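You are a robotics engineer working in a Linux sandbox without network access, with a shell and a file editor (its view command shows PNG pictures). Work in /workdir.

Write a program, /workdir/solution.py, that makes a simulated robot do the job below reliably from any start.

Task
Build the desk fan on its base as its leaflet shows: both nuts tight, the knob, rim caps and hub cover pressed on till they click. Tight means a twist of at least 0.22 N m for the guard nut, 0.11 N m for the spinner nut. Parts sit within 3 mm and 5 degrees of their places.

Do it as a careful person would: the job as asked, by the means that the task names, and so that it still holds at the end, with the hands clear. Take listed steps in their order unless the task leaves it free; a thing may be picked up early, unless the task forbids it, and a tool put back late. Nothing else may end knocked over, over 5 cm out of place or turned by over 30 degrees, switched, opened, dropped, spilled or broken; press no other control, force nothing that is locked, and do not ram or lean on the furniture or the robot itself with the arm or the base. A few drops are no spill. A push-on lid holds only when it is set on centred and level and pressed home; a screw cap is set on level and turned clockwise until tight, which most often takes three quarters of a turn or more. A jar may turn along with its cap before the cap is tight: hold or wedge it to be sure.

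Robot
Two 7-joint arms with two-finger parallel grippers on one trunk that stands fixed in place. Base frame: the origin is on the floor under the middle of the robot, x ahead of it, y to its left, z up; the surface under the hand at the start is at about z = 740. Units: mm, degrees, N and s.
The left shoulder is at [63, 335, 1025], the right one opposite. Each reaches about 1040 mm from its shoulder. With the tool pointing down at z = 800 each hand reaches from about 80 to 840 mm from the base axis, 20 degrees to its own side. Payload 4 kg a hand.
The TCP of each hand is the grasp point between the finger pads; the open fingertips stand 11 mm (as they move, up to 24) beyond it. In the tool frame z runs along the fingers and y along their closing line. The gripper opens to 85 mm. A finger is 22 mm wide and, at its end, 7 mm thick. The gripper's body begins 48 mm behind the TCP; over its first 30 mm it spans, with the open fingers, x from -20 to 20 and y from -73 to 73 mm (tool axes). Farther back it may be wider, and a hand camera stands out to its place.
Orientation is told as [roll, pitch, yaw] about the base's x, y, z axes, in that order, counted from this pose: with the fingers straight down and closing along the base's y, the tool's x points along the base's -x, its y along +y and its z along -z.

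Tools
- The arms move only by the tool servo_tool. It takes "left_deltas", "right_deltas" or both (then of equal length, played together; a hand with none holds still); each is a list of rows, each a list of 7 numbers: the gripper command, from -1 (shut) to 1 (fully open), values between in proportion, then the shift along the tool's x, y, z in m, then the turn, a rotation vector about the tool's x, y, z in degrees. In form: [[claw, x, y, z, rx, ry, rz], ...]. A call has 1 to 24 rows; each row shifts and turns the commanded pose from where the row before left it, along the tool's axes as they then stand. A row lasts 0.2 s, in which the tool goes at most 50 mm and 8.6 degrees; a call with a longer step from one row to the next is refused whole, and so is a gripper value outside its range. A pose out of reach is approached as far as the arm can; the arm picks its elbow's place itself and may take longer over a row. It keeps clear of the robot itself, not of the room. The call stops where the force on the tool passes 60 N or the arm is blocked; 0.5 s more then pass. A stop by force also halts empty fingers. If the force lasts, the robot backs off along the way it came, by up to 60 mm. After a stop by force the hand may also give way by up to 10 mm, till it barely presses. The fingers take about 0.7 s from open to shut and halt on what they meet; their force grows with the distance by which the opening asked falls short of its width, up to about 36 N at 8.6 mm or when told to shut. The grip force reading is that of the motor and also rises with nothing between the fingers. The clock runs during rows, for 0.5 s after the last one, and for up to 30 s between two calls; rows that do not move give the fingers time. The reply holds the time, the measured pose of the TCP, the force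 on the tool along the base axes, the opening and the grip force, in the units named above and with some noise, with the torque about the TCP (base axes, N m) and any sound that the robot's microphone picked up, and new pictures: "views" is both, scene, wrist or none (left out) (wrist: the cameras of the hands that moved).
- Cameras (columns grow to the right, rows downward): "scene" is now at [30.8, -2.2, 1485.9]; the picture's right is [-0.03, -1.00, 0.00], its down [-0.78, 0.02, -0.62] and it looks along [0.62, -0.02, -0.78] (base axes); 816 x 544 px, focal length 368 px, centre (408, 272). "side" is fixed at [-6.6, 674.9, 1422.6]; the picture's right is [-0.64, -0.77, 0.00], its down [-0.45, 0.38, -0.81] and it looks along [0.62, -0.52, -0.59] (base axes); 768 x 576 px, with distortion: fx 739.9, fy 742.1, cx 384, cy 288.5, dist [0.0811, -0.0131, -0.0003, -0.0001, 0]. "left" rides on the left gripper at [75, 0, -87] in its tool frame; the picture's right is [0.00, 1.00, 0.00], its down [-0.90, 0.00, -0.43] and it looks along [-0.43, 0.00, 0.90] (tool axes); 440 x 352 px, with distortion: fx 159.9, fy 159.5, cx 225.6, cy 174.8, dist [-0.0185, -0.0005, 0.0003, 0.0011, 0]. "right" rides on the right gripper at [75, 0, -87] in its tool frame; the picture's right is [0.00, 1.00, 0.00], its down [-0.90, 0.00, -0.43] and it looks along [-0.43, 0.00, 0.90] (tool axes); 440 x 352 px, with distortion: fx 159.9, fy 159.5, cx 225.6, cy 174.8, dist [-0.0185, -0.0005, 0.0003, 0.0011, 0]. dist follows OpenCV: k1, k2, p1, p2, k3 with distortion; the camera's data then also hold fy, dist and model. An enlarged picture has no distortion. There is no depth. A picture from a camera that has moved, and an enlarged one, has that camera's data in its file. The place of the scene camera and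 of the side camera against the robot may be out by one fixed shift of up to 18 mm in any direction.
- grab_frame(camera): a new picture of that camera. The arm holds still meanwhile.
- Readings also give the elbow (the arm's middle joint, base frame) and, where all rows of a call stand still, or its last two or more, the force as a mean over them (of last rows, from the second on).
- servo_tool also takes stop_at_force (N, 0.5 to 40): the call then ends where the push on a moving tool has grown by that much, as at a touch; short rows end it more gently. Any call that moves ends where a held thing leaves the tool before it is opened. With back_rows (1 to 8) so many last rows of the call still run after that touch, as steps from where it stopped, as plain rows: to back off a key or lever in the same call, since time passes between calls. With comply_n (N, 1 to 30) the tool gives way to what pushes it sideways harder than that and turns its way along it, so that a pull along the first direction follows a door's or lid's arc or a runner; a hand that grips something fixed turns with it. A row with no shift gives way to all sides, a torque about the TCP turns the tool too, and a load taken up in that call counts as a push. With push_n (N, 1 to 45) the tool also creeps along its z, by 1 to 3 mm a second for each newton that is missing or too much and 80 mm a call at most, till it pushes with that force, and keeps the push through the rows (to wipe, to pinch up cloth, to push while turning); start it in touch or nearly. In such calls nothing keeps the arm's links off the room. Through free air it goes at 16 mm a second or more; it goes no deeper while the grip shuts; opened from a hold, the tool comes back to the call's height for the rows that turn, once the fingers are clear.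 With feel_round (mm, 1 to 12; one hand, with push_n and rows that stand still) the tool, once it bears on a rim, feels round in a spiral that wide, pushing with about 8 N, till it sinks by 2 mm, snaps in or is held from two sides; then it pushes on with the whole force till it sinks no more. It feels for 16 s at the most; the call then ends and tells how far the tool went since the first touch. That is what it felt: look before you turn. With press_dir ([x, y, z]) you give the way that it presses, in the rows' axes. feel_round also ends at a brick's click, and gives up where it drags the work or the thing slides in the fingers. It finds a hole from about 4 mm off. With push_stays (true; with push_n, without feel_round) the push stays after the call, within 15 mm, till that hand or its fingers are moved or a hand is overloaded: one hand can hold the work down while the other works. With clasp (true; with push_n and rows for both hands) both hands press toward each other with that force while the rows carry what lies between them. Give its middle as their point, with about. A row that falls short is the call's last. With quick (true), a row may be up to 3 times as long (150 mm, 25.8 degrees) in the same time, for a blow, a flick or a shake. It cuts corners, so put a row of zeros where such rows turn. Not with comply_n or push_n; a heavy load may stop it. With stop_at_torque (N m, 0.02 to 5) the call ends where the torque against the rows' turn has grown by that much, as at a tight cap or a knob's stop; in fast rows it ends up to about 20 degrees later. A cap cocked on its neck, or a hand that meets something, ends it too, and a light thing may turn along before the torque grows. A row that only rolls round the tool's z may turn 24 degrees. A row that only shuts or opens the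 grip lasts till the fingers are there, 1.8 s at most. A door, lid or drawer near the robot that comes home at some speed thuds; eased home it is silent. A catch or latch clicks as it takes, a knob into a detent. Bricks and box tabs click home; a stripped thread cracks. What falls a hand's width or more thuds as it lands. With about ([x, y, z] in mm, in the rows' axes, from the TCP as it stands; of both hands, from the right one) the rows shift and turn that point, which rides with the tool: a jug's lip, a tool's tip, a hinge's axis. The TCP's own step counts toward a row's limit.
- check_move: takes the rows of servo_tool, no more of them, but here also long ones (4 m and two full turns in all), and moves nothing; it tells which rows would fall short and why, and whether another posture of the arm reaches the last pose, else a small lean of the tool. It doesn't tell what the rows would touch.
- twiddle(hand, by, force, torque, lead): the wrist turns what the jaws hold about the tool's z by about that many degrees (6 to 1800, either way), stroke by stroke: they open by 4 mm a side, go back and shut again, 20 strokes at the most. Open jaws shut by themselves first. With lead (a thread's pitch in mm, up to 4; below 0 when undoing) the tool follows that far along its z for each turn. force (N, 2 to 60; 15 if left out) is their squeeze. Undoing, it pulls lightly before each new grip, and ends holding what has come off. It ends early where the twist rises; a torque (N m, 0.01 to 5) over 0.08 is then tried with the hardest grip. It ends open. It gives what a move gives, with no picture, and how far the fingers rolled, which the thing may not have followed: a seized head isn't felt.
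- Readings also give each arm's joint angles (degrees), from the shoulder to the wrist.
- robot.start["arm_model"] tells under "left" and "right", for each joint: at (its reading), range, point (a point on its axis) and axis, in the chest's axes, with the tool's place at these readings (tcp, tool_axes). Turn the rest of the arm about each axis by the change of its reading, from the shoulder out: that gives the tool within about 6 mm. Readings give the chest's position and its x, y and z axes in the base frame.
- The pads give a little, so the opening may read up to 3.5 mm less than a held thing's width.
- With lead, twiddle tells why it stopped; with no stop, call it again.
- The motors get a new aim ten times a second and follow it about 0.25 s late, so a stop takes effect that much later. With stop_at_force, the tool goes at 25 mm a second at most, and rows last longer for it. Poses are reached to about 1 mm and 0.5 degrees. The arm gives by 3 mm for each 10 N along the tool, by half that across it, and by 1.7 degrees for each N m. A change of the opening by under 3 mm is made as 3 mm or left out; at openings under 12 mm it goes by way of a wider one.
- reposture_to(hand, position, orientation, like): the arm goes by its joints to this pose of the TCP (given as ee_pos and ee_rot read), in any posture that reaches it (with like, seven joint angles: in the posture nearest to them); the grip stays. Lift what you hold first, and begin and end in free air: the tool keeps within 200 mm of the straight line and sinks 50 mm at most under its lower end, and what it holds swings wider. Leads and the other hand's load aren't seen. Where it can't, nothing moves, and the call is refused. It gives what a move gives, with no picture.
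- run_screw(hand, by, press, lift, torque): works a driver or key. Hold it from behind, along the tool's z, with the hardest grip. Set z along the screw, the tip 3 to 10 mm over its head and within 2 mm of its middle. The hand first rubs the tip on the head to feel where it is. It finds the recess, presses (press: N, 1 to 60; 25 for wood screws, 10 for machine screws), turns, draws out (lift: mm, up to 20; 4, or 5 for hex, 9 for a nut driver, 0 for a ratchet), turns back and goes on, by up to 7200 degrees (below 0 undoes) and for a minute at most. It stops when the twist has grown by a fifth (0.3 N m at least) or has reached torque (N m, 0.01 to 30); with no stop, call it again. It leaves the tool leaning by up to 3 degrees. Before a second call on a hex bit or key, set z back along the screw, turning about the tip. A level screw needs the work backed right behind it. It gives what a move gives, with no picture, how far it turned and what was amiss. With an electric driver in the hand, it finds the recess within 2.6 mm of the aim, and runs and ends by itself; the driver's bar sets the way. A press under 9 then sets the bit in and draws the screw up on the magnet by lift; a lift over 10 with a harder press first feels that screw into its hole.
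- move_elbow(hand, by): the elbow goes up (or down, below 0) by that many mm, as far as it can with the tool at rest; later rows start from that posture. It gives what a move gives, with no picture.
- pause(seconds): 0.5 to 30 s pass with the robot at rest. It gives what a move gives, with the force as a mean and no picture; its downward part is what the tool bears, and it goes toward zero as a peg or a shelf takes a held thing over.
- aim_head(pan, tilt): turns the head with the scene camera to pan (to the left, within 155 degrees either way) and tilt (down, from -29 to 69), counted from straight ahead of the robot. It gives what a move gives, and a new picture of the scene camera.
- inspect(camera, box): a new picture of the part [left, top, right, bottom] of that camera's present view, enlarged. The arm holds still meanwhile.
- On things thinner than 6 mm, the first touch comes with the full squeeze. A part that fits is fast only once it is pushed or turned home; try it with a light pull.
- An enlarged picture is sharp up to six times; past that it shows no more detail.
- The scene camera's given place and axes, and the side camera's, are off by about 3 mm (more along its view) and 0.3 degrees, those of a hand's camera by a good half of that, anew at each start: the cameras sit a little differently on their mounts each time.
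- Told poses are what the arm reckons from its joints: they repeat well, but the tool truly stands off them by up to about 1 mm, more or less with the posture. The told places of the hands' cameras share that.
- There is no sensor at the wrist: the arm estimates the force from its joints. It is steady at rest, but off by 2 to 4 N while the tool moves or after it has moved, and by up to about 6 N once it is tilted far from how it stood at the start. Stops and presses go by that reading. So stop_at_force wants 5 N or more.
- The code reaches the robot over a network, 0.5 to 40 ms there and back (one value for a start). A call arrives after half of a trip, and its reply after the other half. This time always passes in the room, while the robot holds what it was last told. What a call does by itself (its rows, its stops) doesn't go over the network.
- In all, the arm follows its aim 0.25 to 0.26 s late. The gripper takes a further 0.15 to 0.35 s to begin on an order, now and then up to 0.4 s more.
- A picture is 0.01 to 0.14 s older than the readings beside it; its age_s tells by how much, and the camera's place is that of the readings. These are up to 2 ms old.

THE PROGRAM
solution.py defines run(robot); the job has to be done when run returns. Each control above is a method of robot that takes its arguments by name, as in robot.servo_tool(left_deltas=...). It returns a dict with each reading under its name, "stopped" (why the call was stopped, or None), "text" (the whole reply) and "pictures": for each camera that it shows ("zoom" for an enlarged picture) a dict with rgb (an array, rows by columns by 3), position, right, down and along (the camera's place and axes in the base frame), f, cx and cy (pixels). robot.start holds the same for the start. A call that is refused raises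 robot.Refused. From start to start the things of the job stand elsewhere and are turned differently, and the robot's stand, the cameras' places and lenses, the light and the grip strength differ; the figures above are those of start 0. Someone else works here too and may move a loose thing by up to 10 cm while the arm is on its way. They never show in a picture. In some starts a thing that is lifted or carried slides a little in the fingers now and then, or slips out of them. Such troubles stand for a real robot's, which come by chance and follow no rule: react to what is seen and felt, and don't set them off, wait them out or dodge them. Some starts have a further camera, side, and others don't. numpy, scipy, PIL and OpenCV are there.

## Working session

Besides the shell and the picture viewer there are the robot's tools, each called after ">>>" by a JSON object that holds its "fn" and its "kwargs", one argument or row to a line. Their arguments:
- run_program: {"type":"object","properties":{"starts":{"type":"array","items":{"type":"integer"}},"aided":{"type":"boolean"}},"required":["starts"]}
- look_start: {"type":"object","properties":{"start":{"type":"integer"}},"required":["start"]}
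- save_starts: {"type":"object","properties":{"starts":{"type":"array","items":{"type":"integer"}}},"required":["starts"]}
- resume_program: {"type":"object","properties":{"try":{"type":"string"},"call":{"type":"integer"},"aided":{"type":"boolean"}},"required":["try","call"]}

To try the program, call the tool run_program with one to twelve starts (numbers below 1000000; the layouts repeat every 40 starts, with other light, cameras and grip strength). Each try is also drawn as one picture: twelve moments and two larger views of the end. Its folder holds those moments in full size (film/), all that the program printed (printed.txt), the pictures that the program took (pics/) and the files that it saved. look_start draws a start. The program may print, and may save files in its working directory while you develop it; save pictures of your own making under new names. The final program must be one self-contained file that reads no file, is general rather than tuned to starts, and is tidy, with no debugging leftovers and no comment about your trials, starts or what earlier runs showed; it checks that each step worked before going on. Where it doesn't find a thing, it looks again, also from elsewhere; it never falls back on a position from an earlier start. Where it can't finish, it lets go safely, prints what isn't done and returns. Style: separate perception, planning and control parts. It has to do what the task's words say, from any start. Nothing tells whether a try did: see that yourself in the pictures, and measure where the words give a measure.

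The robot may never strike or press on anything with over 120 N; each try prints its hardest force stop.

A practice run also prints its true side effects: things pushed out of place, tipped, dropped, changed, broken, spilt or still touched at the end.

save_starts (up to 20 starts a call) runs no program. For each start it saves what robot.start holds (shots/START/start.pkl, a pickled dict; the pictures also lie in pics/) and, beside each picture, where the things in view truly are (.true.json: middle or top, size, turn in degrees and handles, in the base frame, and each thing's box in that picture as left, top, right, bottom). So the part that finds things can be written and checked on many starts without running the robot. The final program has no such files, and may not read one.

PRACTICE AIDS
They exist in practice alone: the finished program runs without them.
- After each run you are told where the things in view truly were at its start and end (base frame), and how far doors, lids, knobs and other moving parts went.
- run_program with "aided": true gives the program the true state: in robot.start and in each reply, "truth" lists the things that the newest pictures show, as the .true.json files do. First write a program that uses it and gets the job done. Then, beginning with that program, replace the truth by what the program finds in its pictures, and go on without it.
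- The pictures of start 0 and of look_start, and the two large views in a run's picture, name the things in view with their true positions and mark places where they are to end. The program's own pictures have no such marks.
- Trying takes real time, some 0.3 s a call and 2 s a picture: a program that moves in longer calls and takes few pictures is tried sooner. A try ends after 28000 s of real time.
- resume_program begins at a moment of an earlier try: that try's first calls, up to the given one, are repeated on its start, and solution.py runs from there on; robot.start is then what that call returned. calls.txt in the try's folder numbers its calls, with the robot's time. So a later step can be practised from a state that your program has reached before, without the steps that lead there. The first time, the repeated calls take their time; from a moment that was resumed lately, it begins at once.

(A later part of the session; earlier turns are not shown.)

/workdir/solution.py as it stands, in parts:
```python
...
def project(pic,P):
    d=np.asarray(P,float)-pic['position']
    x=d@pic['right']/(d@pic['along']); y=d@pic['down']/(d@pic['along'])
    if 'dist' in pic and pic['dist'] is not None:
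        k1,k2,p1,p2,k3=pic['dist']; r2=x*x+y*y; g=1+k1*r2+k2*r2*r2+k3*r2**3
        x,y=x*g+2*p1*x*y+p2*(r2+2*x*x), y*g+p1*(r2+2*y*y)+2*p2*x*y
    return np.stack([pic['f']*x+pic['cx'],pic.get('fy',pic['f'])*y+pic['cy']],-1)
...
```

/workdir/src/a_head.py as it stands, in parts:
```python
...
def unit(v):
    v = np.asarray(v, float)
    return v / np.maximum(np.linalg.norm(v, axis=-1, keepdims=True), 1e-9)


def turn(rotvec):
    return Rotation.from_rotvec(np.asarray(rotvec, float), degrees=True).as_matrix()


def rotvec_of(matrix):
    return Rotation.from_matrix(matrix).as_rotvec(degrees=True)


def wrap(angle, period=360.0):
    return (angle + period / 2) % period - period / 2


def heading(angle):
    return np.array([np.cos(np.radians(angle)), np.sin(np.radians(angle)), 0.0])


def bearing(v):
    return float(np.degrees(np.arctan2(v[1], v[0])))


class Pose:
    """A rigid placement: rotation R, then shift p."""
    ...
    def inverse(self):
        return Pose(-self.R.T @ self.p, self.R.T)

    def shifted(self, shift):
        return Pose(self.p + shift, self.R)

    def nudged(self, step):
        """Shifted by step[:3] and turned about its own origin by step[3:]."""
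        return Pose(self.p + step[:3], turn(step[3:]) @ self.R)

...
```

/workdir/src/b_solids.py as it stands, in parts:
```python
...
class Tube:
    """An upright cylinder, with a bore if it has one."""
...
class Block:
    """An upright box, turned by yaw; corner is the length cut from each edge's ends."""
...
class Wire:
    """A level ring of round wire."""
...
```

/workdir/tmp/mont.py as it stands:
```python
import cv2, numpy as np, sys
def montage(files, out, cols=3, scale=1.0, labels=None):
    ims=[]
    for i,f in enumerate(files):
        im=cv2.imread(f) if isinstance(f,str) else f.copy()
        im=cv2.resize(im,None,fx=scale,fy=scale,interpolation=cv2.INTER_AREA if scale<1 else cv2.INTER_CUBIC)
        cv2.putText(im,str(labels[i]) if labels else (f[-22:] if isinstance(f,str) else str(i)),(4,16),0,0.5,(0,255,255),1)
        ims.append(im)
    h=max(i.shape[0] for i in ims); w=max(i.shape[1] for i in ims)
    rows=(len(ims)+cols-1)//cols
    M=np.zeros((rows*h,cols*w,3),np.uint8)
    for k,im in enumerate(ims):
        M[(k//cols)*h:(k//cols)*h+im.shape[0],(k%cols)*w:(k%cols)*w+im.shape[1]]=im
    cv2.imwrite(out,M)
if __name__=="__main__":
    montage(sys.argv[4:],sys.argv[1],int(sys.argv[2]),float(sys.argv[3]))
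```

```bash
cd /workdir
cat > src/c_parts.py <<'E'


class Part:
    """What is known of a part: its solids, and where the fingers take it."""

    def __init__(self, name, solids, radius, height, period=0.0):
        self.name, self.solids, self.radius, self.height = name, solids, radius, height
        self.period = period        # it looks the same after this turn; 0 for a round part


def _plug(name, tone, radius, height, bore=0.0, rounding=1.2):
    return Part(name, [Tube(tone, radius, 0, height, bore, rounding=rounding)], radius, height)


PEG_CIRCLE = 90.0
PEG_ANGLES = (45, 135, 225, 315)
SPINDLE = np.array([105.5, 0.0, 0.0])

BASE = Part("base", [
    Block(WHITE, (97, 62), 0, 28, at=(31, 0), rounding=1.5, corner=30),
    Tube(STEEL, 3, 28, 40, at=SPINDLE, rounding=2),
    Tube(WHITE, 33, 45, 100, rounding=2),
    Block(WHITE, (15, 5), 28, 86, at=(0, 43), sharp=False),
    Block(WHITE, (15, 5), 28, 86, at=(0, -43), sharp=False),
    Block(NAVY, (9, 52), 62, 80, sharp=False),
    Block(NAVY, (18, 18), 100, 102.5, rounding=0.3),
    Tube(NAVY, 13.7, 102.5, 118, rounding=1.5),
    Tube(STEEL, 6, 118, 121),
    Tube(STEEL, 3, 121, 157, rounding=1),
], 130, 157, 360)

REAR_GUARD = Part("pegged guard", [
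    Tube(NAVY, 81, 18, 36, bore=77.7), Wire(NAVY, 47, 2.3, 1), Wire(NAVY, 64, 2.3, 1),
    *[Block(NAVY, (5.75, 30), 0, 4, at=heading(a) * 24.25, yaw=a) for a in (0, 90, 180, 270)],
    *[Block(NAVY, (9, 7.8), 30, 36, at=heading(a) * 89, yaw=a, rounding=0.5) for a in PEG_ANGLES],
    *[Tube(NAVY, 2.9, 36, 51.5, at=heading(a) * PEG_CIRCLE, rounding=2) for a in PEG_ANGLES],
], 98, 52, 90)

DOME = Part("domed guard", [
    Tube(WHITE, 81, 0, 16, bore=77.7), Wire(WHITE, 40, 33, 1), Wire(WHITE, 62, 33, 1),
    Tube(WHITE, 21, 32, 34), Tube(WHITE, 14.2, 34, 47, rounding=0.5),
    *[Tube(WHITE, 9.4, 0, 6, 3.5, heading(a) * PEG_CIRCLE, 0.5) for a in PEG_ANGLES],
], 100, 47, 90)

PROPELLER = Part("propeller", [Tube(AZURE, 18.9, 0, 26, bore=3.25, rounding=0.5)], 70, 26, 120)
KNOB = _plug("knob", NAVY, 13.9, 16)
GUARD_NUT = _plug("guard nut", WHITE, 23, 13, bore=14.4, rounding=0.5)
SPINNER = _plug("spinner nut", ORANGE, 12.9, 15)
RIM_CAP = _plug("rim cap", ORANGE, 7.5, 15.3)
HUB_COVER = _plug("hub cover", NAVY, 20.9, 17.2)


def fingertip(opening):
    """How far the fingertips stand beyond the TCP."""
    return float(np.sqrt(57.0 ** 2 - ((opening - 11) / 2) ** 2) - 32.3)


def hand_solids(opening):
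    """The gripper in the tool frame, a little oversize."""
    tip, half = fingertip(opening), opening / 2
    solids = [Block(HAND, (22, 45), -90, -44, sharp=False)]
    for side in (1, -1):
        solids += [
            Block(HAND, (12, 6), tip - 38, tip + 0.7, at=(0, side * (half + 5.3)), sharp=False),
            Block(HAND, (15, 12), tip - 45, tip - 14, at=(0, side * (half + 15)), sharp=False),
            Block(HAND, (21, 35), -80, tip - 40, at=(0, side * (half + 33)), sharp=False)]
    return solids
E
cat > src/d_fit.py <<'E'


# ============================================================================
# Perception, fine: fitting a part's outline to the edges in pictures
# ============================================================================

BLUENESS = np.array([0, 0, 1, 1, -1, 0, 0])      # sign of blue minus red, by tone


def camera_pose(picture):
    u, _, vt = np.linalg.svd(np.stack([picture[k] for k in ("right", "down", "along")], 1))
    return Pose(picture["position"], u @ vt)


class View:
    """An undistorted picture, its camera, and the things that may hide a part in it."""

    def __init__(self, picture, mount, gains, screens=()):
        self.told = camera_pose(picture)
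        self.pose = self.told @ mount
        self.f = picture["f"]
        self.centre = np.array([picture["cx"], picture["cy"]]) - 0.5
        self.rgb = cv2.GaussianBlur(picture["rgb"].astype(np.float32), (0, 0), 0.8)
        self.rgb *= np.float32(gains)
        self.size = np.array(self.rgb.shape[1::-1])
        self.screens = list(screens)
        self.cues = np.dstack([self.rgb.mean(2), self.rgb[..., 2] - self.rgb[..., 0]])

    def project(self, points):
        local = (points - self.pose.p) @ self.pose.R
        return local[..., :2] / np.maximum(local[..., 2:], 1.0) * self.f + self.centre

    def rays(self, pixels):
        flat = (pixels - self.centre) / self.f
        return unit(np.c_[flat, np.ones(len(flat))] @ self.pose.R.T)

    def shows(self, pixels, margin=0):
        return ((pixels >= margin) & (pixels < self.size - 1 - margin)).all(-1)

    def mm_per_pixel(self, point):
        return max((point - self.pose.p) @ self.pose.R[:, 2], 30.0) / self.f

    def sample(self, image, pixels):
        pixels = pixels.astype(np.float32)
        return cv2.remap(image, pixels[..., 0], pixels[..., 1], cv2.INTER_LINEAR,
                         borderMode=cv2.BORDER_REPLICATE)

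    def first_hit(self, pixels, things):
        """Distance to, and tone of, the nearest solid seen at each pixel."""
        rays = self.rays(pixels)
        depth, tone = np.full(len(rays), np.inf), np.full(len(rays), NOTHING)
        for solids, pose in things:
            eye, local = pose.inverse()(self.pose.p), rays @ pose.R
            for solid in solids:
                distance = solid.hit(eye, local)
                nearer = distance < depth
                depth[nearer], tone[nearer] = distance[nearer], solid.tone
        return depth, tone


class Outline:
    """The edge points of a part that a view should show, with the contrast across each."""

    def __init__(self, view, solids, pose, spacing=4.0):
        scale = view.mm_per_pixel(pose.p)
        eye = pose.inverse()(view.pose.p)
        points, outward = [], []
        for solid in solids:
            if solid.sharp:
                for p, along, out, rounding in solid.outline(eye, scale * spacing):
                    across = unit(np.cross(along, p - eye))
                    across *= np.where((across * out).sum(1) < 0, -1, 1)[:, None]
                    points.append(p + rounding * across)
                    outward.append(across)
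        points, outward = np.concatenate(points), np.concatenate(outward)
        pixels = view.project(pose(points))
        inside = view.shows(pixels, 3)
        points, outward, pixels = points[inside], outward[inside], pixels[inside]
        normals = unit(view.project(pose(points + 0.1 * outward)) - pixels)

        things = [(solids, pose)] + view.screens
        distance = np.linalg.norm(points - eye, axis=1)
        inner_depth, inner_tone = view.first_hit(pixels - 1.5 * normals, things)
        gap = max(1.5, 0.7 / scale)
        outer_depth, outer_tone = view.first_hit(pixels + gap * normals, things)
        sign = np.sign(BLUENESS[outer_tone] - BLUENESS[inner_tone])
        seen = ((inner_depth > distance - 8) & (inner_depth < distance + 8)
                & (outer_depth > distance - 2) & (inner_tone != HAND) & (outer_tone != HAND))
        stands_out = (outer_depth > distance + 4) & ((inner_tone != NAVY) | (outer_tone != NAVY))
        keep = seen & ((inner_tone != outer_tone) | stands_out)
        self.view, self.points, self.normals = view, points[keep], normals[keep]
        self.sign = sign[keep]

    def _contrast(self, pixels, offsets, width):
        """The relative step across each edge, at several offsets along its normal."""
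        spots = pixels[:, None] + offsets[None, :, None] * self.normals[:, None]
        step = width * self.normals[:, None]
        outer = self.view.sample(self.view.cues, spots + step)
        inner = self.view.sample(self.view.cues, spots - step)
        level = (outer[..., 0] + inner[..., 0]).mean(1, keepdims=True) / 2 + 20
        change = (outer - inner) / level[..., None]
        sign = self.sign[:, None]
        return np.where(sign != 0, sign * change[..., 1], np.abs(change[..., 0]))

    def score(self, pose, width=2.0):
        """How well the picture bears this pose out, from 0 to 1."""
        if not len(self.points):
            return 0.0
        contrast = self._contrast(self.view.project(pose(self.points)), np.zeros(1), width)
        return float(np.clip(contrast / 0.25, -0.5, 1).mean())

    def find(self, pose, reach):
        """Offsets to the nearest strong edges along the normals, and which were found."""
        offsets = np.arange(-reach, reach + 0.01, 0.5)
        contrast = self._contrast(self.view.project(pose(self.points)), offsets, 1.2)
        best = (contrast * (1 - 0.4 * (offsets / reach) ** 2)).argmax(1)
        rows = np.arange(len(best))
        best = np.clip(best, 1, len(offsets) - 2)
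        a, b, c = (contrast[rows, best + k] for k in (-1, 0, 1))
        found = (b > 0.05) & (b >= a - 0.02) & (b >= c - 0.02)
        fraction = np.clip(0.5 * (a - c) / np.minimum(a - 2 * b + c, -1e-6), -1, 1)
        return offsets[best] + 0.5 * fraction, np.where(found, np.minimum(b / 0.2, 1), 0)

    def slopes(self, pose):
        """How each edge moves along its normal, in pixels, as its point moves in the room."""
        view = self.view
        local = (pose(self.points) - view.pose.p) @ view.pose.R
        flat = local[:, :2] / local[:, 2:]
        slope = np.c_[self.normals, -(self.normals * flat).sum(1)] * view.f / local[:, 2:]
        return slope @ view.pose.R.T


class Fit:
    """A part's measured pose; support is the share of its outline found in place."""

    def __init__(self, pose, support, count):
        self.pose, self.support, self.count = pose, support, count


def slide_to_fit(view, solids, pose, reach, turns=(0.0,)):
    """The best of many level shifts of up to reach, and of the given turns, of a pose."""
    scale = view.mm_per_pixel(pose.p)
    pitch = max(2.5 * scale, reach / 12)
    steps = np.arange(-reach, reach + 1e-6, pitch)
    shifts = np.array([(x, y, 0) for x in steps for y in steps if np.hypot(x, y) <= reach + pitch])
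    best = (-1.0, pose)
    for angle in turns:
        turned = Pose(pose.p, pose.R @ turn(UP * angle))
        outline = Outline(view, solids, turned, spacing=8)
        if len(outline.points) < 8:
            continue
        spots = view.project(turned(outline.points)[:, None] + shifts)
        step = max(2.0, 0.7 * pitch / scale) * outline.normals[:, None]
        outer, inner = view.sample(view.cues, spots + step), view.sample(view.cues, spots - step)
        change = (outer - inner) / ((outer[..., :1] + inner[..., :1]) / 2 + 20)
        sign = outline.sign[:, None]
        contrast = np.where(sign != 0, sign * change[..., 1], 0.7 * np.abs(change[..., 0]))
        scores = np.clip(contrast / 0.4, -0.5, 1).mean(0)
        if scores.max() > best[0]:
            best = (float(scores.max()), turned.shifted(shifts[scores.argmax()]))
    return best


def _weighted_edges(outline, pose, reach):
    """Offsets and weights of an outline's edges; a view counts as about 30 free points."""
    offsets, strength = outline.find(pose, reach)
    weights = strength / (1 + (offsets / (0.4 * reach)) ** 2) ** 2
    return offsets, weights * min(1.0, 30 / max(weights.sum(), 1e-6)) / 0.5 ** 2


def fit_pose(views, solids, pose, spread, reaches=(7, 5, 4, 3, 2.5, 2.5)):
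    """Refines a pose. spread: how far it may be off in x, y, z and about these axes."""
    start, stiffness = pose, 1 / np.square(spread)
    for index, reach in enumerate(reaches):
        if index % 2 == 0:
            outlines = [Outline(view, solids, pose) for view in views]
            outlines = [o for o in outlines if len(o.points)]
        moved = np.r_[pose.p - start.p, rotvec_of(pose.R @ start.R.T)]
        matrix, vector = np.diag(stiffness), -stiffness * moved
        for outline in outlines:
            offsets, weights = _weighted_edges(outline, pose, reach)
            slope = outline.slopes(pose)
            rows = np.c_[slope, np.radians(np.cross(outline.points @ pose.R.T, slope))]
            matrix += rows.T @ (rows * weights[:, None])
            vector += rows.T @ (weights * offsets)
        pose = pose.nudged(np.linalg.solve(matrix, vector))
    hits = [(np.abs(offsets) < 1.5) & (strength > 0)
            for offsets, strength in (o.find(pose, 3) for o in outlines)]
    hits = np.concatenate(hits) if hits else np.zeros(0)
    return Fit(pose, float(hits.mean()) if len(hits) else 0.0, len(hits))


def fit_mount(views, solids, pose, reaches=(9, 7, 5, 4, 3, 2.5, 2.5)):
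    """How a hand's camera truly sits, from views of one upright part from several sides."""
    stiffness = 1 / np.square([50, 50, 0.3, 0.02, 0.02, 10, 1.5, 1.5, 1.5, 0.15, 0.15, 0.15])
    start, mount = pose, np.zeros(6)
    for reach in reaches:
        moved = np.r_[pose.p - start.p, rotvec_of(pose.R @ start.R.T), mount]
        matrix, vector = np.diag(stiffness), -stiffness * moved
        for view in views:
            view.pose = view.told @ Pose().nudged(mount)
            outline = Outline(view, solids, pose)
            if not len(outline.points):
                continue
            offsets, weights = _weighted_edges(outline, pose, reach)
            slope, points = outline.slopes(pose), pose(outline.points)
            rows = np.c_[slope, np.radians(np.cross(points - pose.p, slope)), -slope @ view.told.R,
                         -np.radians(np.cross(points - view.pose.p, slope)) @ view.told.R]
            matrix += 0.1 * rows.T @ (rows * weights[:, None])
            vector += 0.1 * rows.T @ (weights * offsets)
        step = np.linalg.solve(matrix, vector)
        pose, mount = pose.nudged(step[:6]), mount + step[6:]
    return Pose().nudged(mount), pose
E
cat > src/g_control.py <<'E'


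# ============================================================================
# Control: the robot's tools behind a small interface
# ============================================================================

ROW_SHIFT, ROW_TURN, ROW_ROLL, MAX_ROWS = 45.0, 8.0, 22.0, 24


class Trouble(Exception):
    """A step did not go as it should."""


def tool_pose(point, yaw, lean=0.0):
    """Fingers down, turned by yaw, then leant about their closing line."""
    return Pose(point, turn(UP * yaw) @ turn([0, lean, 0]) @ FINGERS_DOWN)


def yaw_and_tilt(tool):
    """Splits the tool's attitude into a yaw and a following turn about a level axis."""
    axis = np.cross(-UP, tool.R[:, 2])
    tilt = unit(axis) * np.degrees(np.arctan2(np.linalg.norm(axis), -tool.R[2, 2]))
    return bearing((turn(-tilt) @ tool.R @ FINGERS_DOWN)[:, 0]), tilt


class Link:
    """The robot with its newest readings, and the sounds that it has heard."""

    def __init__(self, robot):
        self.robot, self.reading, self.sounds = robot, dict(robot.start), []

    def call(self, tool, **arguments):
        reply = getattr(self.robot, tool)(**arguments)
        self.reading.update(reply)
        self.sounds += [line for line in reply["text"].splitlines() if "sound" in line.lower()]
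        return reply


class Camera:
    """One camera: takes enlarged pictures of places in the room."""

    def __init__(self, link, name):
        self.link, self.name = link, name
        self.whole = link.robot.start["pictures"][name]
        self.mount = Pose()
        self.gains = np.ones(3)

    def pose(self):
        return camera_pose(self.whole)

    def screens(self):
        return []

    def look(self, points=None, screens=()):
        """A view that just holds these points, or all that the camera sees."""
        size = np.array(self.whole["rgb"].shape[1::-1])
        low, high = np.zeros(2), size.astype(float)
        if points is not None:
            local = self.pose().inverse()(points)
            pixels = (local[:, :2] / np.maximum(local[:, 2:], 10) * self.whole["f"]
                      + [self.whole["cx"], self.whole["cy"]])
            pixels = np.clip(pixels, 0, size)
            span = size * np.clip((np.ptp(pixels, axis=0) / size).max(), 1 / 6, 1)
            low = np.clip((pixels.min(0) + pixels.max(0) - span) / 2, 0, size - span)
            high = low + span
        box = [int(round(v)) for v in (*low, *high)]
        picture = self.link.call("inspect", camera=self.name, box=box)["pictures"]["zoom"]
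        return View(picture, self.mount, self.gains, self.screens() + list(screens))


class HandCamera(Camera):

    def __init__(self, link, arm):
        super().__init__(link, arm.side)
        self.arm = arm
        self.in_tool = arm.pose.inverse() @ camera_pose(self.whole)

    def pose(self):
        return self.arm.pose @ self.in_tool

    def screens(self):
        return [(hand_solids(self.arm.opening), self.arm.pose)]


class Arm:
    """One arm: straight moves of its tool, its gripper, and its camera."""

    def __init__(self, link, side):
        self.link, self.side = link, side
        model = link.robot.start["arm_model"][side]
        self.shoulder = np.array(link.reading["chest position"]) + model["point"][1]
        self.wrist_sense = -np.sign(np.dot(model["axis"][6], model["tool_axes"][2]))
        self.claw = 1.0
        self.aim = self.pose
        self.camera = HandCamera(link, self)

    def read(self, name):
        return np.array(self.link.reading[f"{self.side}_{name}"], float)

    @property
    def pose(self):
        attitude = Rotation.from_euler("xyz", self.read("ee_rot"), degrees=True).as_matrix()
        return Pose(self.read("ee_pos"), attitude @ FINGERS_DOWN)

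    @property
    def opening(self):
        return float(self.read("gripper_width"))

    @property
    def force(self):
        return self.read("wrist_force")

    def _yaw_change(self, target):
        """The way round to the target's yaw that keeps the last joint within its range."""
        change = wrap(yaw_and_tilt(target)[0] - yaw_and_tilt(self.aim)[0])
        swing = wrap(bearing(target.p - self.shoulder) - bearing(self.aim.p - self.shoulder))
        if abs(change) < 10 and abs(swing) < 10:
            return change
        wrist = self.read("joint angles")[6]
        return min((change - 360, change, change + 360),
                   key=lambda c: abs(wrist + self.wrist_sense * (c - swing)))

    def rows_to(self, target, step=ROW_SHIFT):
        start = self.aim
        (yaw, tilt), (_, end_tilt) = yaw_and_tilt(start), yaw_and_tilt(target)
        change = self._yaw_change(target)
        count = int(np.ceil(max(np.linalg.norm(target.p - start.p) / step, 1e-3,
                                (abs(change) + np.linalg.norm(end_tilt - tilt)) / ROW_TURN)))
        rows, before = [], start
        for share in np.arange(1, count + 1) / count:
            pose = Pose(start.p + share * (target.p - start.p),
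                        turn(tilt + share * (end_tilt - tilt)) @ turn(UP * (yaw + share * change))
                        @ FINGERS_DOWN)
            change_in_tool = before.inverse() @ pose
            rows.append([self.claw, *(change_in_tool.p / 1000), *rotvec_of(change_in_tool.R)])
            before = pose
        return rows

    def play(self, rows, **options):
        """Runs rows; gives the reason for a stop, or None."""
        for first in range(0, len(rows), MAX_ROWS):
            batch = [[float(v) for v in row] for row in rows[first:first + MAX_ROWS]]
            reply = self.link.call("servo_tool", **{f"{self.side}_deltas": batch}, **options)
            for row in batch:
                self.aim = self.aim @ Pose(1000 * np.array(row[1:4]), turn(row[4:]))
            if reply["stopped"] or options.keys() & {"push_n", "comply_n"}:
                self.aim = self.pose
            if reply["stopped"]:
                return reply["stopped"]
        return None

    def still(self, count=1):
        return [[self.claw, 0, 0, 0, 0, 0, 0]] * count

    def move(self, target, step=ROW_SHIFT):
        """A move through free air that has to arrive."""
        for _ in range(3):
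            stopped = self.play(self.rows_to(target, step) + self.still())
            miss = self.pose.inverse() @ target
            if stopped:
                raise Trouble(f"the {self.side} arm was stopped: {stopped}")
            if np.linalg.norm(miss.p) < 2.0 and np.linalg.norm(rotvec_of(miss.R)) < 1.2:
                return
            self.aim = self.pose
        raise Trouble(f"the {self.side} arm does not reach {target.p.round()}")

    def feel(self, target, force=6.0, step=3.0):
        """Moves toward the target till something is touched; tells whether it was."""
        return self.play(self.rows_to(target, step), stop_at_force=force) is not None

    def grip(self, opening):
        self.claw = float(np.clip(opening / 42.5 - 1, -1, 1))
        self.play(self.still())
E
cat > tmp/dbg.py <<'E'


def overlay(view, solids, pose, name=None, scale=1.5):
    o=Outline(view,solids,pose)
    im=cv2.resize((255*np.clip(view.rgb[:,:,::-1]/255.,0,1)**0.7).astype(np.uint8),None,fx=scale,fy=scale,interpolation=cv2.INTER_CUBIC)
    if len(o.points):
        off,st=o.find(pose,3)
        for u,d,s in zip(view.project(pose(o.points)),off,st):
            cv2.circle(im,tuple(np.round(((u+.5)*scale-.5)*16).astype(int)),14,(0,255,0) if s>0 and abs(d)<1.5 else (0,0,255),-1,cv2.LINE_AA,4)
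    if name: cv2.imwrite(name+'.png',im)
    return im
def show(p): return f"{p.p.round(2)} yaw {p.yaw:.2f} tilt {p.tilt:.2f}"
def truth(link,name):
    return [t for t in link.reading['truth'] if t['name']==name]
def around(pose,radius,z0,z1):
    return pose([heading(a)*radius+UP*z for a in range(0,360,30) for z in (z0,z1)])
E
cat > tmp/e6.py <<'E'
def run(robot):
    np.set_printoptions(suppress=True)
    link=Link(robot); L=Arm(link,'left'); R=Arm(link,'right')
    print(L.wrist_sense,R.wrist_sense,L.read('joint angles'),R.read('joint angles'))
    t=truth(link,'desk fan base')[0]; yaw=t['yaw']-90
    base=Pose.level(np.r_[t['centre'][:2],740]-31*heading(yaw),yaw)
    R.move(tool_pose([350,-450,1050],-110))
    views=[]
    L.move(tool_pose([500,250,1000],60))
    for y in (20,110,200):
        L.move(tool_pose(base.p*[1,1,0]+[-25,25,945],y))
        print(L.read('joint angles'),L.read('elbow'),L.pose.inverse()(L.aim.p).round(1))
        views.append(L.camera.look(around(base,45,100,150)))
        views.append(L.camera.look(base([[x,y,z] for x in (-66,128) for y in (-62,62) for z in (0,28)])))
    s,b=slide_to_fit(views[0],BASE.solids,base,5); print(s,show(b))
    mount,b=fit_mount(views,BASE.solids,b); print('mount',mount.p,rotvec_of(mount.R),show(b))
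    L.camera.mount=mount
    for i,v in enumerate(views):
        f=fit_pose([v],BASE.solids,b,[3,3,.3,.02,.02,3]); print(show(f.pose),f.support,f.count); overlay(v,BASE.solids,f.pose,f'o{i}')
    # arm stepping
    L.move(tool_pose(b.p*[1,1,0]+[0,0,930],110))
    for i in range(6):
        L.move(L.aim.shifted([0,0,-3])); print((L.pose.p-L.aim.p).round(1),rotvec_of(L.pose.R@L.aim.R.T).round(1))
    L.grip(50)
    L.move(tool_pose(b.p+[0,0,104.5+24],110),step=10)
    f0=L.force; L.grip(0); print(L.opening,L.read('grip_force'),L.force-f0)
    L.move(L.aim.shifted([0,0,12]),step=4); link.call('pause',seconds=1); print('lifted',L.force,L.read('wrist_torque'),truth(link,'desk fan base'))
    L.camera.look()
    L.move(L.aim.shifted([-150,0,0]),step=15)
    L.camera.look(); print(truth(link,'desk fan base'))
    print(L.feel(L.aim.shifted([0,0,-16])),L.pose.p,L.force)
    L.grip(50); L.move(L.aim.shifted([0,0,80])); L.camera.look(); print(truth(link,'desk fan base'),link.sounds)
E
cat > mk.sh <<'E'
#!/bin/bash
# mk.sh [test file]: concatenates the sources into solution.py
cd /workdir; if [ -n "$1" ]; then cat src/[a-y]_*.py tmp/dbg.py "$@" > solution.py; else cat src/[a-z]_*.py > solution.py; fi
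python3 -m py_compile solution.py
E
chmod +x mk.sh; ./mk.sh tmp/e6.py
```

```text
(no output)
```

>>> {"fn": "run_program", "kwargs": {
  "starts": [0],
  "aided": true
}}

```text
start 0: the program ran to its end; ended at 46 s after 32 calls; force stops 0; side effects: none; picture: runs/008_start0/film.png
truly, at the start (base frame, mm): desk fan base middle [599.0, 59.0, 818.0], turned -82.0 degrees; pegged fan guard middle [623.0, 307.0, 770.0], turned -82.0 degrees; fan propeller middle [545.0, -171.0, 757.0], turned -91.0 degrees; domed fan guard middle [640.0, -323.0, 767.0], turned -91.0 degrees; guard nut middle [657.0, 453.0, 750.0], turned -82.0 degrees; spinner nut middle [587.0, 443.0, 751.0], turned -82.0 degrees; rim cap middle [480.0, 371.0, 751.0], turned -82.0 degrees; rim cap middle [487.0, 322.0, 751.0], turned -82.0 degrees; rim cap middle [495.0, 273.0, 751.0], turned -82.0 degrees; rim cap middle [502.0, 223.0, 751.0], turned -82.0 degrees; hub cover middle [711.0, -127.0, 752.0], turned -105.0 degrees; fan speed knob middle [474.0, 429.0, 752.0], turned 113.0 degrees; fan nuts tray middle [587.0, 342.0, 745.0], turned -82.0 degrees; fan blade tray middle [599.0, -250.0, 745.0], turned -91.0 degrees; teal t-shirt middle [864.0, 193.0, 788.0], its own corners (two of the hem, then the upper outer ends) [[770.0, 184.0, 749.0], [874.0, 212.0, 746.0], [783.0, 64.0, 756.0], [795.0, 252.0, 745.0]], the middle of its top edge [974.0, 160.0, 749.0], 12% lying open; laundry tub middle [872.0, 170.0, 782.0], turned -90.0 degrees
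truly, at the end (base frame, mm): desk fan base middle [449.0, 58.0, 818.0], turned -82.0 degrees; pegged fan guard middle [623.0, 307.0, 770.0], turned -82.0 degrees; fan propeller middle [545.0, -171.0, 757.0], turned -91.0 degrees; domed fan guard middle [640.0, -323.0, 767.0], turned -91.0 degrees; guard nut middle [657.0, 453.0, 750.0], turned -82.0 degrees; spinner nut middle [587.0, 443.0, 751.0], turned -82.0 degrees; rim cap middle [480.0, 371.0, 751.0], turned -82.0 degrees; rim cap middle [487.0, 322.0, 751.0], turned -82.0 degrees; rim cap middle [495.0, 273.0, 751.0], turned -82.0 degrees; rim cap middle [502.0, 223.0, 751.0], turned -82.0 degrees; hub cover middle [711.0, -127.0, 752.0], turned -105.0 degrees; fan speed knob middle [474.0, 429.0, 752.0], turned 113.0 degrees; stock card middle [90.0, -567.0, 851.0], turned -176.0 degrees; fan nuts tray middle [587.0, 342.0, 745.0], turned -82.0 degrees; fan blade tray middle [599.0, -250.0, 745.0], turned -91.0 degrees; teal t-shirt middle [864.0, 193.0, 788.0], its own corners (two of the hem, then the upper outer ends) [[770.0, 184.0, 749.0], [874.0, 212.0, 746.0], [783.0, 64.0, 756.0], [795.0, 252.0, 745.0]], the middle of its top edge [974.0, 160.0, 749.0], 12% lying open
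-1.0 1.0 [  29.7   28.5   48.2   84.8  -21.4   76.2 -159.8] [ 19.   23.6 -21.5  76.6   8.7  81.3 139.7]
[ 12.6  46.3 -26.   59.3  19.   78.1 124.6] [ 355.8  270.  1318.1] [-0.3  0.   0.5]
[20.9 43.8 -6.3 60.1  4.4 76.3 43.5] [ 333.2  231.1 1328.9] [ 0.4 -0.3  0.9]
[ 30.2  43.6  13.7  60.7  -9.6  76.5 -38.3] [ 314.   188.  1328.9] [ 0.3 -0.1  0.7]
0.477257054411622 [630.5   64.12 740.  ] yaw -172.00 tilt 0.00
mount [-0.51060848 -0.44562186  0.16424032] [-0.00108921 -0.07528977 -0.02872824] [630.14  63.52 740.01] yaw -171.70 tilt 0.00
[630.29  63.6  740.03] yaw -171.63 tilt 0.02 0.8129770992366412 262
[630.67  63.68 739.7 ] yaw -171.70 tilt 0.01 0.7803030303030303 264
[630.11  63.55 739.73] yaw -171.52 tilt 0.01 0.9140401146131805 349
[630.08  63.42 740.16] yaw -171.43 tilt 0.02 0.9022727272727272 440
[629.99  63.55 740.31] yaw -171.86 tilt 0.03 0.8423772609819121 387
[630.18  63.64 740.36] yaw -171.77 tilt 0.01 0.8524590163934426 366
[-0.5 -0.   0.9] [ 0.  -0.1  0. ]
[-0.4  0.1  1. ] [ 0.  -0.1  0. ]
[-0.3  0.1  0.9] [ 0.  -0.1  0. ]
[-0.1 -0.   1.3] [ 0.  -0.1  0. ]
[-0.2 -0.2  1. ] [ 0.  -0.1  0. ]
[-0.2 -0.   0.7] [ 0.  -0.1  0. ]
27.6 35.9 [-0.4 -0.6 -0.2]
lifted [-0.3 -0.9 -9. ] [ 0.08 -0.23 -0.01] [{'name': 'desk fan base', 'centre': [600.0, 59.0, 830.0], 'size': [124.0, 194.0, 157.0], 'yaw': -82.0, 'tilt': 0, 'foot_top_z': [751.0, 909.0]}]
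[{'name': 'desk fan base', 'centre': [450.0, 58.0, 830.0], 'size': [124.0, 194.0, 157.0], 'yaw': -82.0, 'tilt': 0, 'foot_top_z': [752.0, 909.0]}]
True [480.2  62.9 869.7] [ 0.4 -0.6 -6.8]
[{'name': 'desk fan base', 'centre': [449.0, 58.0, 818.0], 'size': [124.0, 194.0, 157.0], 'yaw': -82.0, 'tilt': 0, 'foot_top_z': [740.0, 897.0]}] []
```

```bash
cd /workdir
R=$(ls -d runs/* | tail -1); ls $R; python3 tmp/mont.py tmp/m.png 3 1 $(find $R -name 'o[0-5].png' | sort)
```

```text
calls.txt
film
film.png
o0.png
o1.png
o2.png
o3.png
o4.png
o5.png
pics
printed.txt
solution.py
```

View /workdir/tmp/m.png

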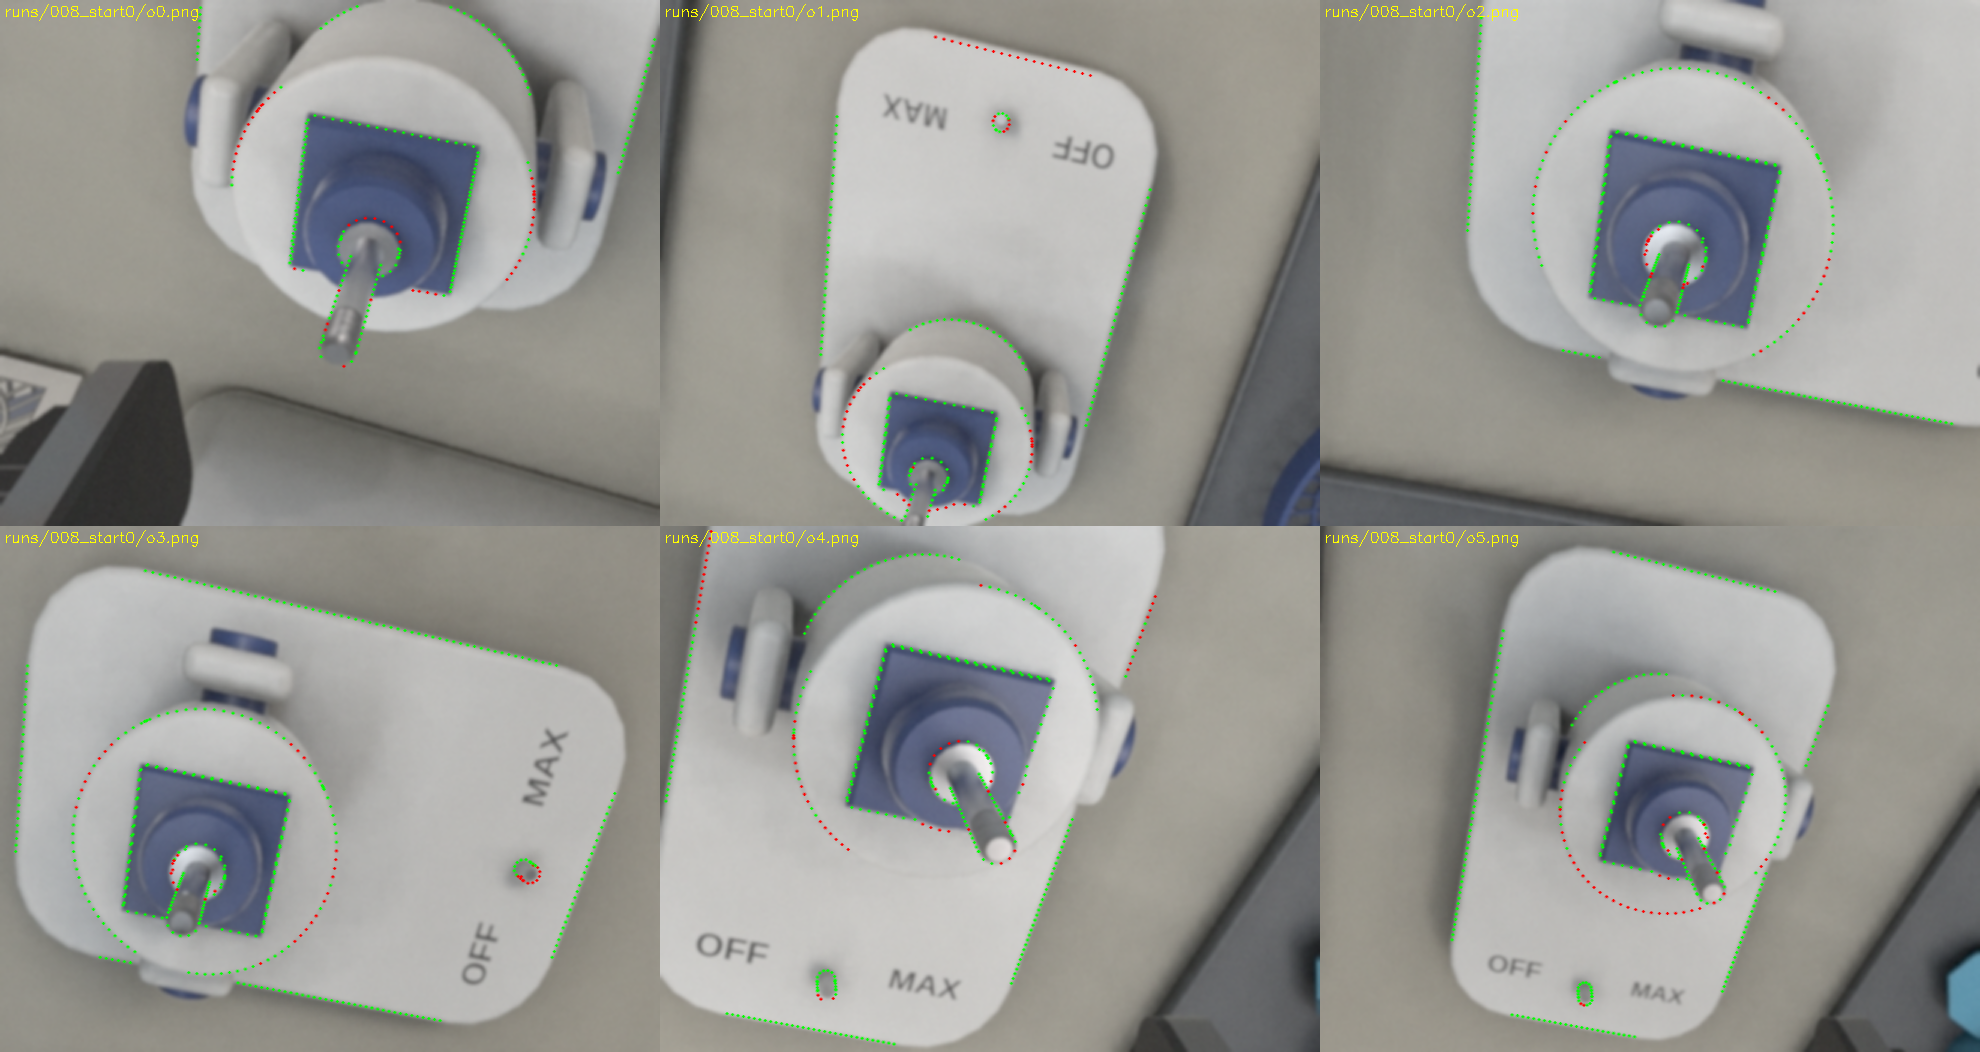

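```bash
cd /workdir; cat > tmp/x.py <<'E'
np.set_printoptions(suppress=True)
N=[0]
def ov(v,solids,pose,tag):
    N[0]+=1; overlay(v,solids,pose,f'o{N[0]:02d}_{tag}')
def tpose(link,name,k=0):
    t=truth(link,name)[k]
    if 'base' in name:
        yaw=t['yaw']-90; return Pose.level(np.r_[t['centre'][:2],740]-31*heading(yaw),yaw)
    p=np.r_[t['centre'][:2],t['foot_top_z'][0]]
    if 'prop' in name: p=p-8*heading(t['yaw'])
    return Pose.level(p,t['yaw'])
def st(link,*names):
    print('   truth',[(t['name'],t['centre'],t['yaw'],t['tilt'],t['foot_top_z']) for t in link.reading['truth'] if t['name'] in names])
def rep(a,tag=''):
    t=a.link.reading['text'].splitlines()
    print(tag,'t',a.link.reading['clock'],'p',a.pose.p,'rot',a.read('ee_rot'),'F',a.force,'T',a.read('wrist_torque'),'w',a.opening,[l for l in t if not l.startswith(('left','right','chest','head','clock'))])
def travel(a,tool,z=950):
    if a.aim.p[2]<z-1: a.move(a.aim.shifted(UP*(z-a.aim.p[2])))
    a.move(Pose([tool.p[0],tool.p[1],max(z,tool.p[2])],tool.R))
    if tool.p[2]<z: a.move(tool)
def measure(a,part,pose,reach=4,spread=(3,3,.5,.05,.05,3),screens=(),solids=None,pts=None,turns=(0,)):
    solids=solids or part.solids
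    v=a.camera.look(around(pose,part.radius+6,0,part.height) if pts is None else pts,screens)
    s,p=slide_to_fit(v,solids,pose,reach,turns); f=fit_pose([v],solids,p,spread)
    print('  fit',part.name,show(f.pose),round(s,2),round(f.support,2),f.count); ov(v,solids,f.pose,part.name.replace(' ','_')); return f.pose
def pick(a,part,pose,yaw,foot=2.5,width=None):
    width=width or 2*part.radius
    travel(a,tool_pose(pose.p+UP*(part.height+50),yaw))
    pose=measure(a,part,pose)
    a.grip(width+14)
    a.move(tool_pose(pose.p+UP*(foot+fingertip(width)),yaw),step=15)
    a.grip(0); rep(a,'gripped')
    g=a.pose.inverse()@pose
    a.move(a.aim.shifted(UP*50),step=15)
    return inhand(a,part,g)
def inhand(a,part,g):
    p=measure(a,part,a.pose@g,2,(2,2,.7,2,2,2))
    g2=a.pose.inverse()@p; print('  grasp',g.p.round(2),'->',g2.p.round(2),rotvec_of(g2.R@g.R.T).round(2)); return g2
def tool_for(seat,g,yaw):
    t=seat@g.inverse(); d=wrap(yaw-yaw_and_tilt(t)[0]); return Pose(seat.p,turn(UP*d)@seat.R)@g.inverse()
def calibrate(a,base,yaws):
    views=[]
    for y in yaws:
        travel(a,tool_pose(base.p*[1,1,0]+UP*945,y))
        views.append(a.camera.look(around(base,45,100,150)))
        views.append(a.camera.look(base([[x,y,z] for x in (-66,128) for y in (-62,62) for z in (0,28)])))
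    s,b=slide_to_fit(views[0],BASE.solids,base,5)
    a.camera.mount,b=fit_mount(views,BASE.solids,b); print('mount',a.camera.mount.p.round(2),rotvec_of(a.camera.mount.R).round(2),show(b)); return b
E
cat > tmp/e7.py <<'E'
def run(robot):
    link=Link(robot); L=Arm(link,'left'); R=Arm(link,'right')
    base=tpose(link,'desk fan base'); knob=tpose(link,'fan speed knob'); pg=tpose(link,'pegged fan guard'); gn=tpose(link,'guard nut')
    R.move(tool_pose([350,-450,1050],-110))
    L.move(tool_pose([500,250,1000],60))
    base=calibrate(L,base,(20,110,200))
    L.grip(50); travel(L,tool_pose(base.p+UP*128.5,110)); L.grip(0); a0=L.aim
    L.move(a0.shifted(UP*8),step=4); sh=np.array([480-base.p[0],-20,0]); L.move(a0.shifted(sh+UP*8),step=15); L.move(a0.shifted(sh),step=3); L.grip(50); base=base.shifted(sh)
    L.move(L.aim.shifted(UP*80))
    base=measure(L,BASE,base,pts=base([[x,y,z] for x in (-66,128) for y in (-62,62) for z in (0,28)]))
    # knob
    g=pick(L,KNOB,knob,60)
    yaw=base.yaw+180+20
    seat=base@Pose(SPINDLE+UP*40)
    travel(L,tool_for(seat.shifted(UP*30),g,yaw))
    g=inhand(L,KNOB,g)
    b2=measure(L,BASE,base,1,screens=[(KNOB.solids,L.pose@g)],pts=around(seat,40,-12,0))
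    L.move(tool_for(seat.shifted(UP*3),g,yaw),step=10); rep(L,'above'); print((L.pose@g).p-seat.p)
    for F in (6,10,20,30):
        s=L.play(L.rows_to(tool_for(seat.shifted(-UP*15),g,yaw),1.5),stop_at_force=F); rep(L,f'push{F}'); print('  knob z',base.inverse()((L.pose@g).p).round(1)); st(link,'fan speed knob')
        if link.sounds: break
    L.grip(45); L.move(L.aim.shifted(UP*50)); measure(L,KNOB,seat.shifted(-UP*11),3,(3,3,3,1,1,1)); st(link,'fan speed knob','desk fan base')
    # guard
    travel(L,tool_pose(pg.p+UP*130,90)); pg=measure(L,REAR_GUARD,pg,turns=(-2,0,2))
    d=pg.yaw+90*round((90-pg.yaw)/90)
    yaw=d
    L.grip(24); L.move(tool_pose(pg.p+heading(d+90)*79.3+UP*(80),yaw)); L.move(tool_pose(pg.p+heading(d+90)*79.3+UP*(21+24.4),yaw),step=10)
    L.grip(0); rep(L,'gripped'); g=L.pose.inverse()@pg
    L.move(L.aim.shifted(UP*60),step=15); rep(L,'lifted'); g=inhand(L,REAR_GUARD,g); st(link,'pegged fan guard')
    seat=base@Pose(UP*100)
    def tf(seat):
        k=round((yaw-yaw_and_tilt(seat@g.inverse())[0])/90); return seat@Pose.level((0,0,0),90*k)@g.inverse()
    travel(L,tf(seat.shifted(UP*70)),960); g=inhand(L,REAR_GUARD,g)
    L.move(tf(seat.shifted(UP*25)),step=12);
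    g=inhand(L,REAR_GUARD,g); b2=measure(L,BASE,base,1,screens=[(REAR_GUARD.solids,L.pose@g)],pts=around(seat,40,0,40))
    L.move(tf(seat.shifted(UP*6)),step=8); rep(L,'above'); print(show(seat.inverse()@L.pose@g))
    L.play(L.rows_to(tf(seat.shifted(-UP*4)),1),stop_at_force=5); rep(L,'down'); print(show(seat.inverse()@L.pose@g))
    L.grip(24); L.move(L.aim.shifted(UP*60),step=15); p=measure(L,REAR_GUARD,seat,2,(2,2,3,2,2,3)); print(show(seat.inverse()@p)); st(link,'pegged fan guard','desk fan base')
    # nut
    g=pick(L,GUARD_NUT,gn,90)
    seat=base@Pose(UP*118)
    travel(L,tool_for(seat.shifted(UP*50),g,90),960); g=inhand(L,GUARD_NUT,g)
    L.move(tool_for(seat.shifted(UP*3),g,90),step=12); rep(L,'above'); print((L.pose@g).p-seat.p)
    L.play(L.rows_to(tool_for(seat.shifted(-UP*16),g,90),1.5),stop_at_force=6); rep(L,'down'); print(base.inverse()((L.pose@g).p).round(1)); L.camera.look(around(seat,40,-12,10)); st(link,'guard nut')
E
./mk.sh tmp/x.py tmp/e7.py
```

```text
(no output)
```

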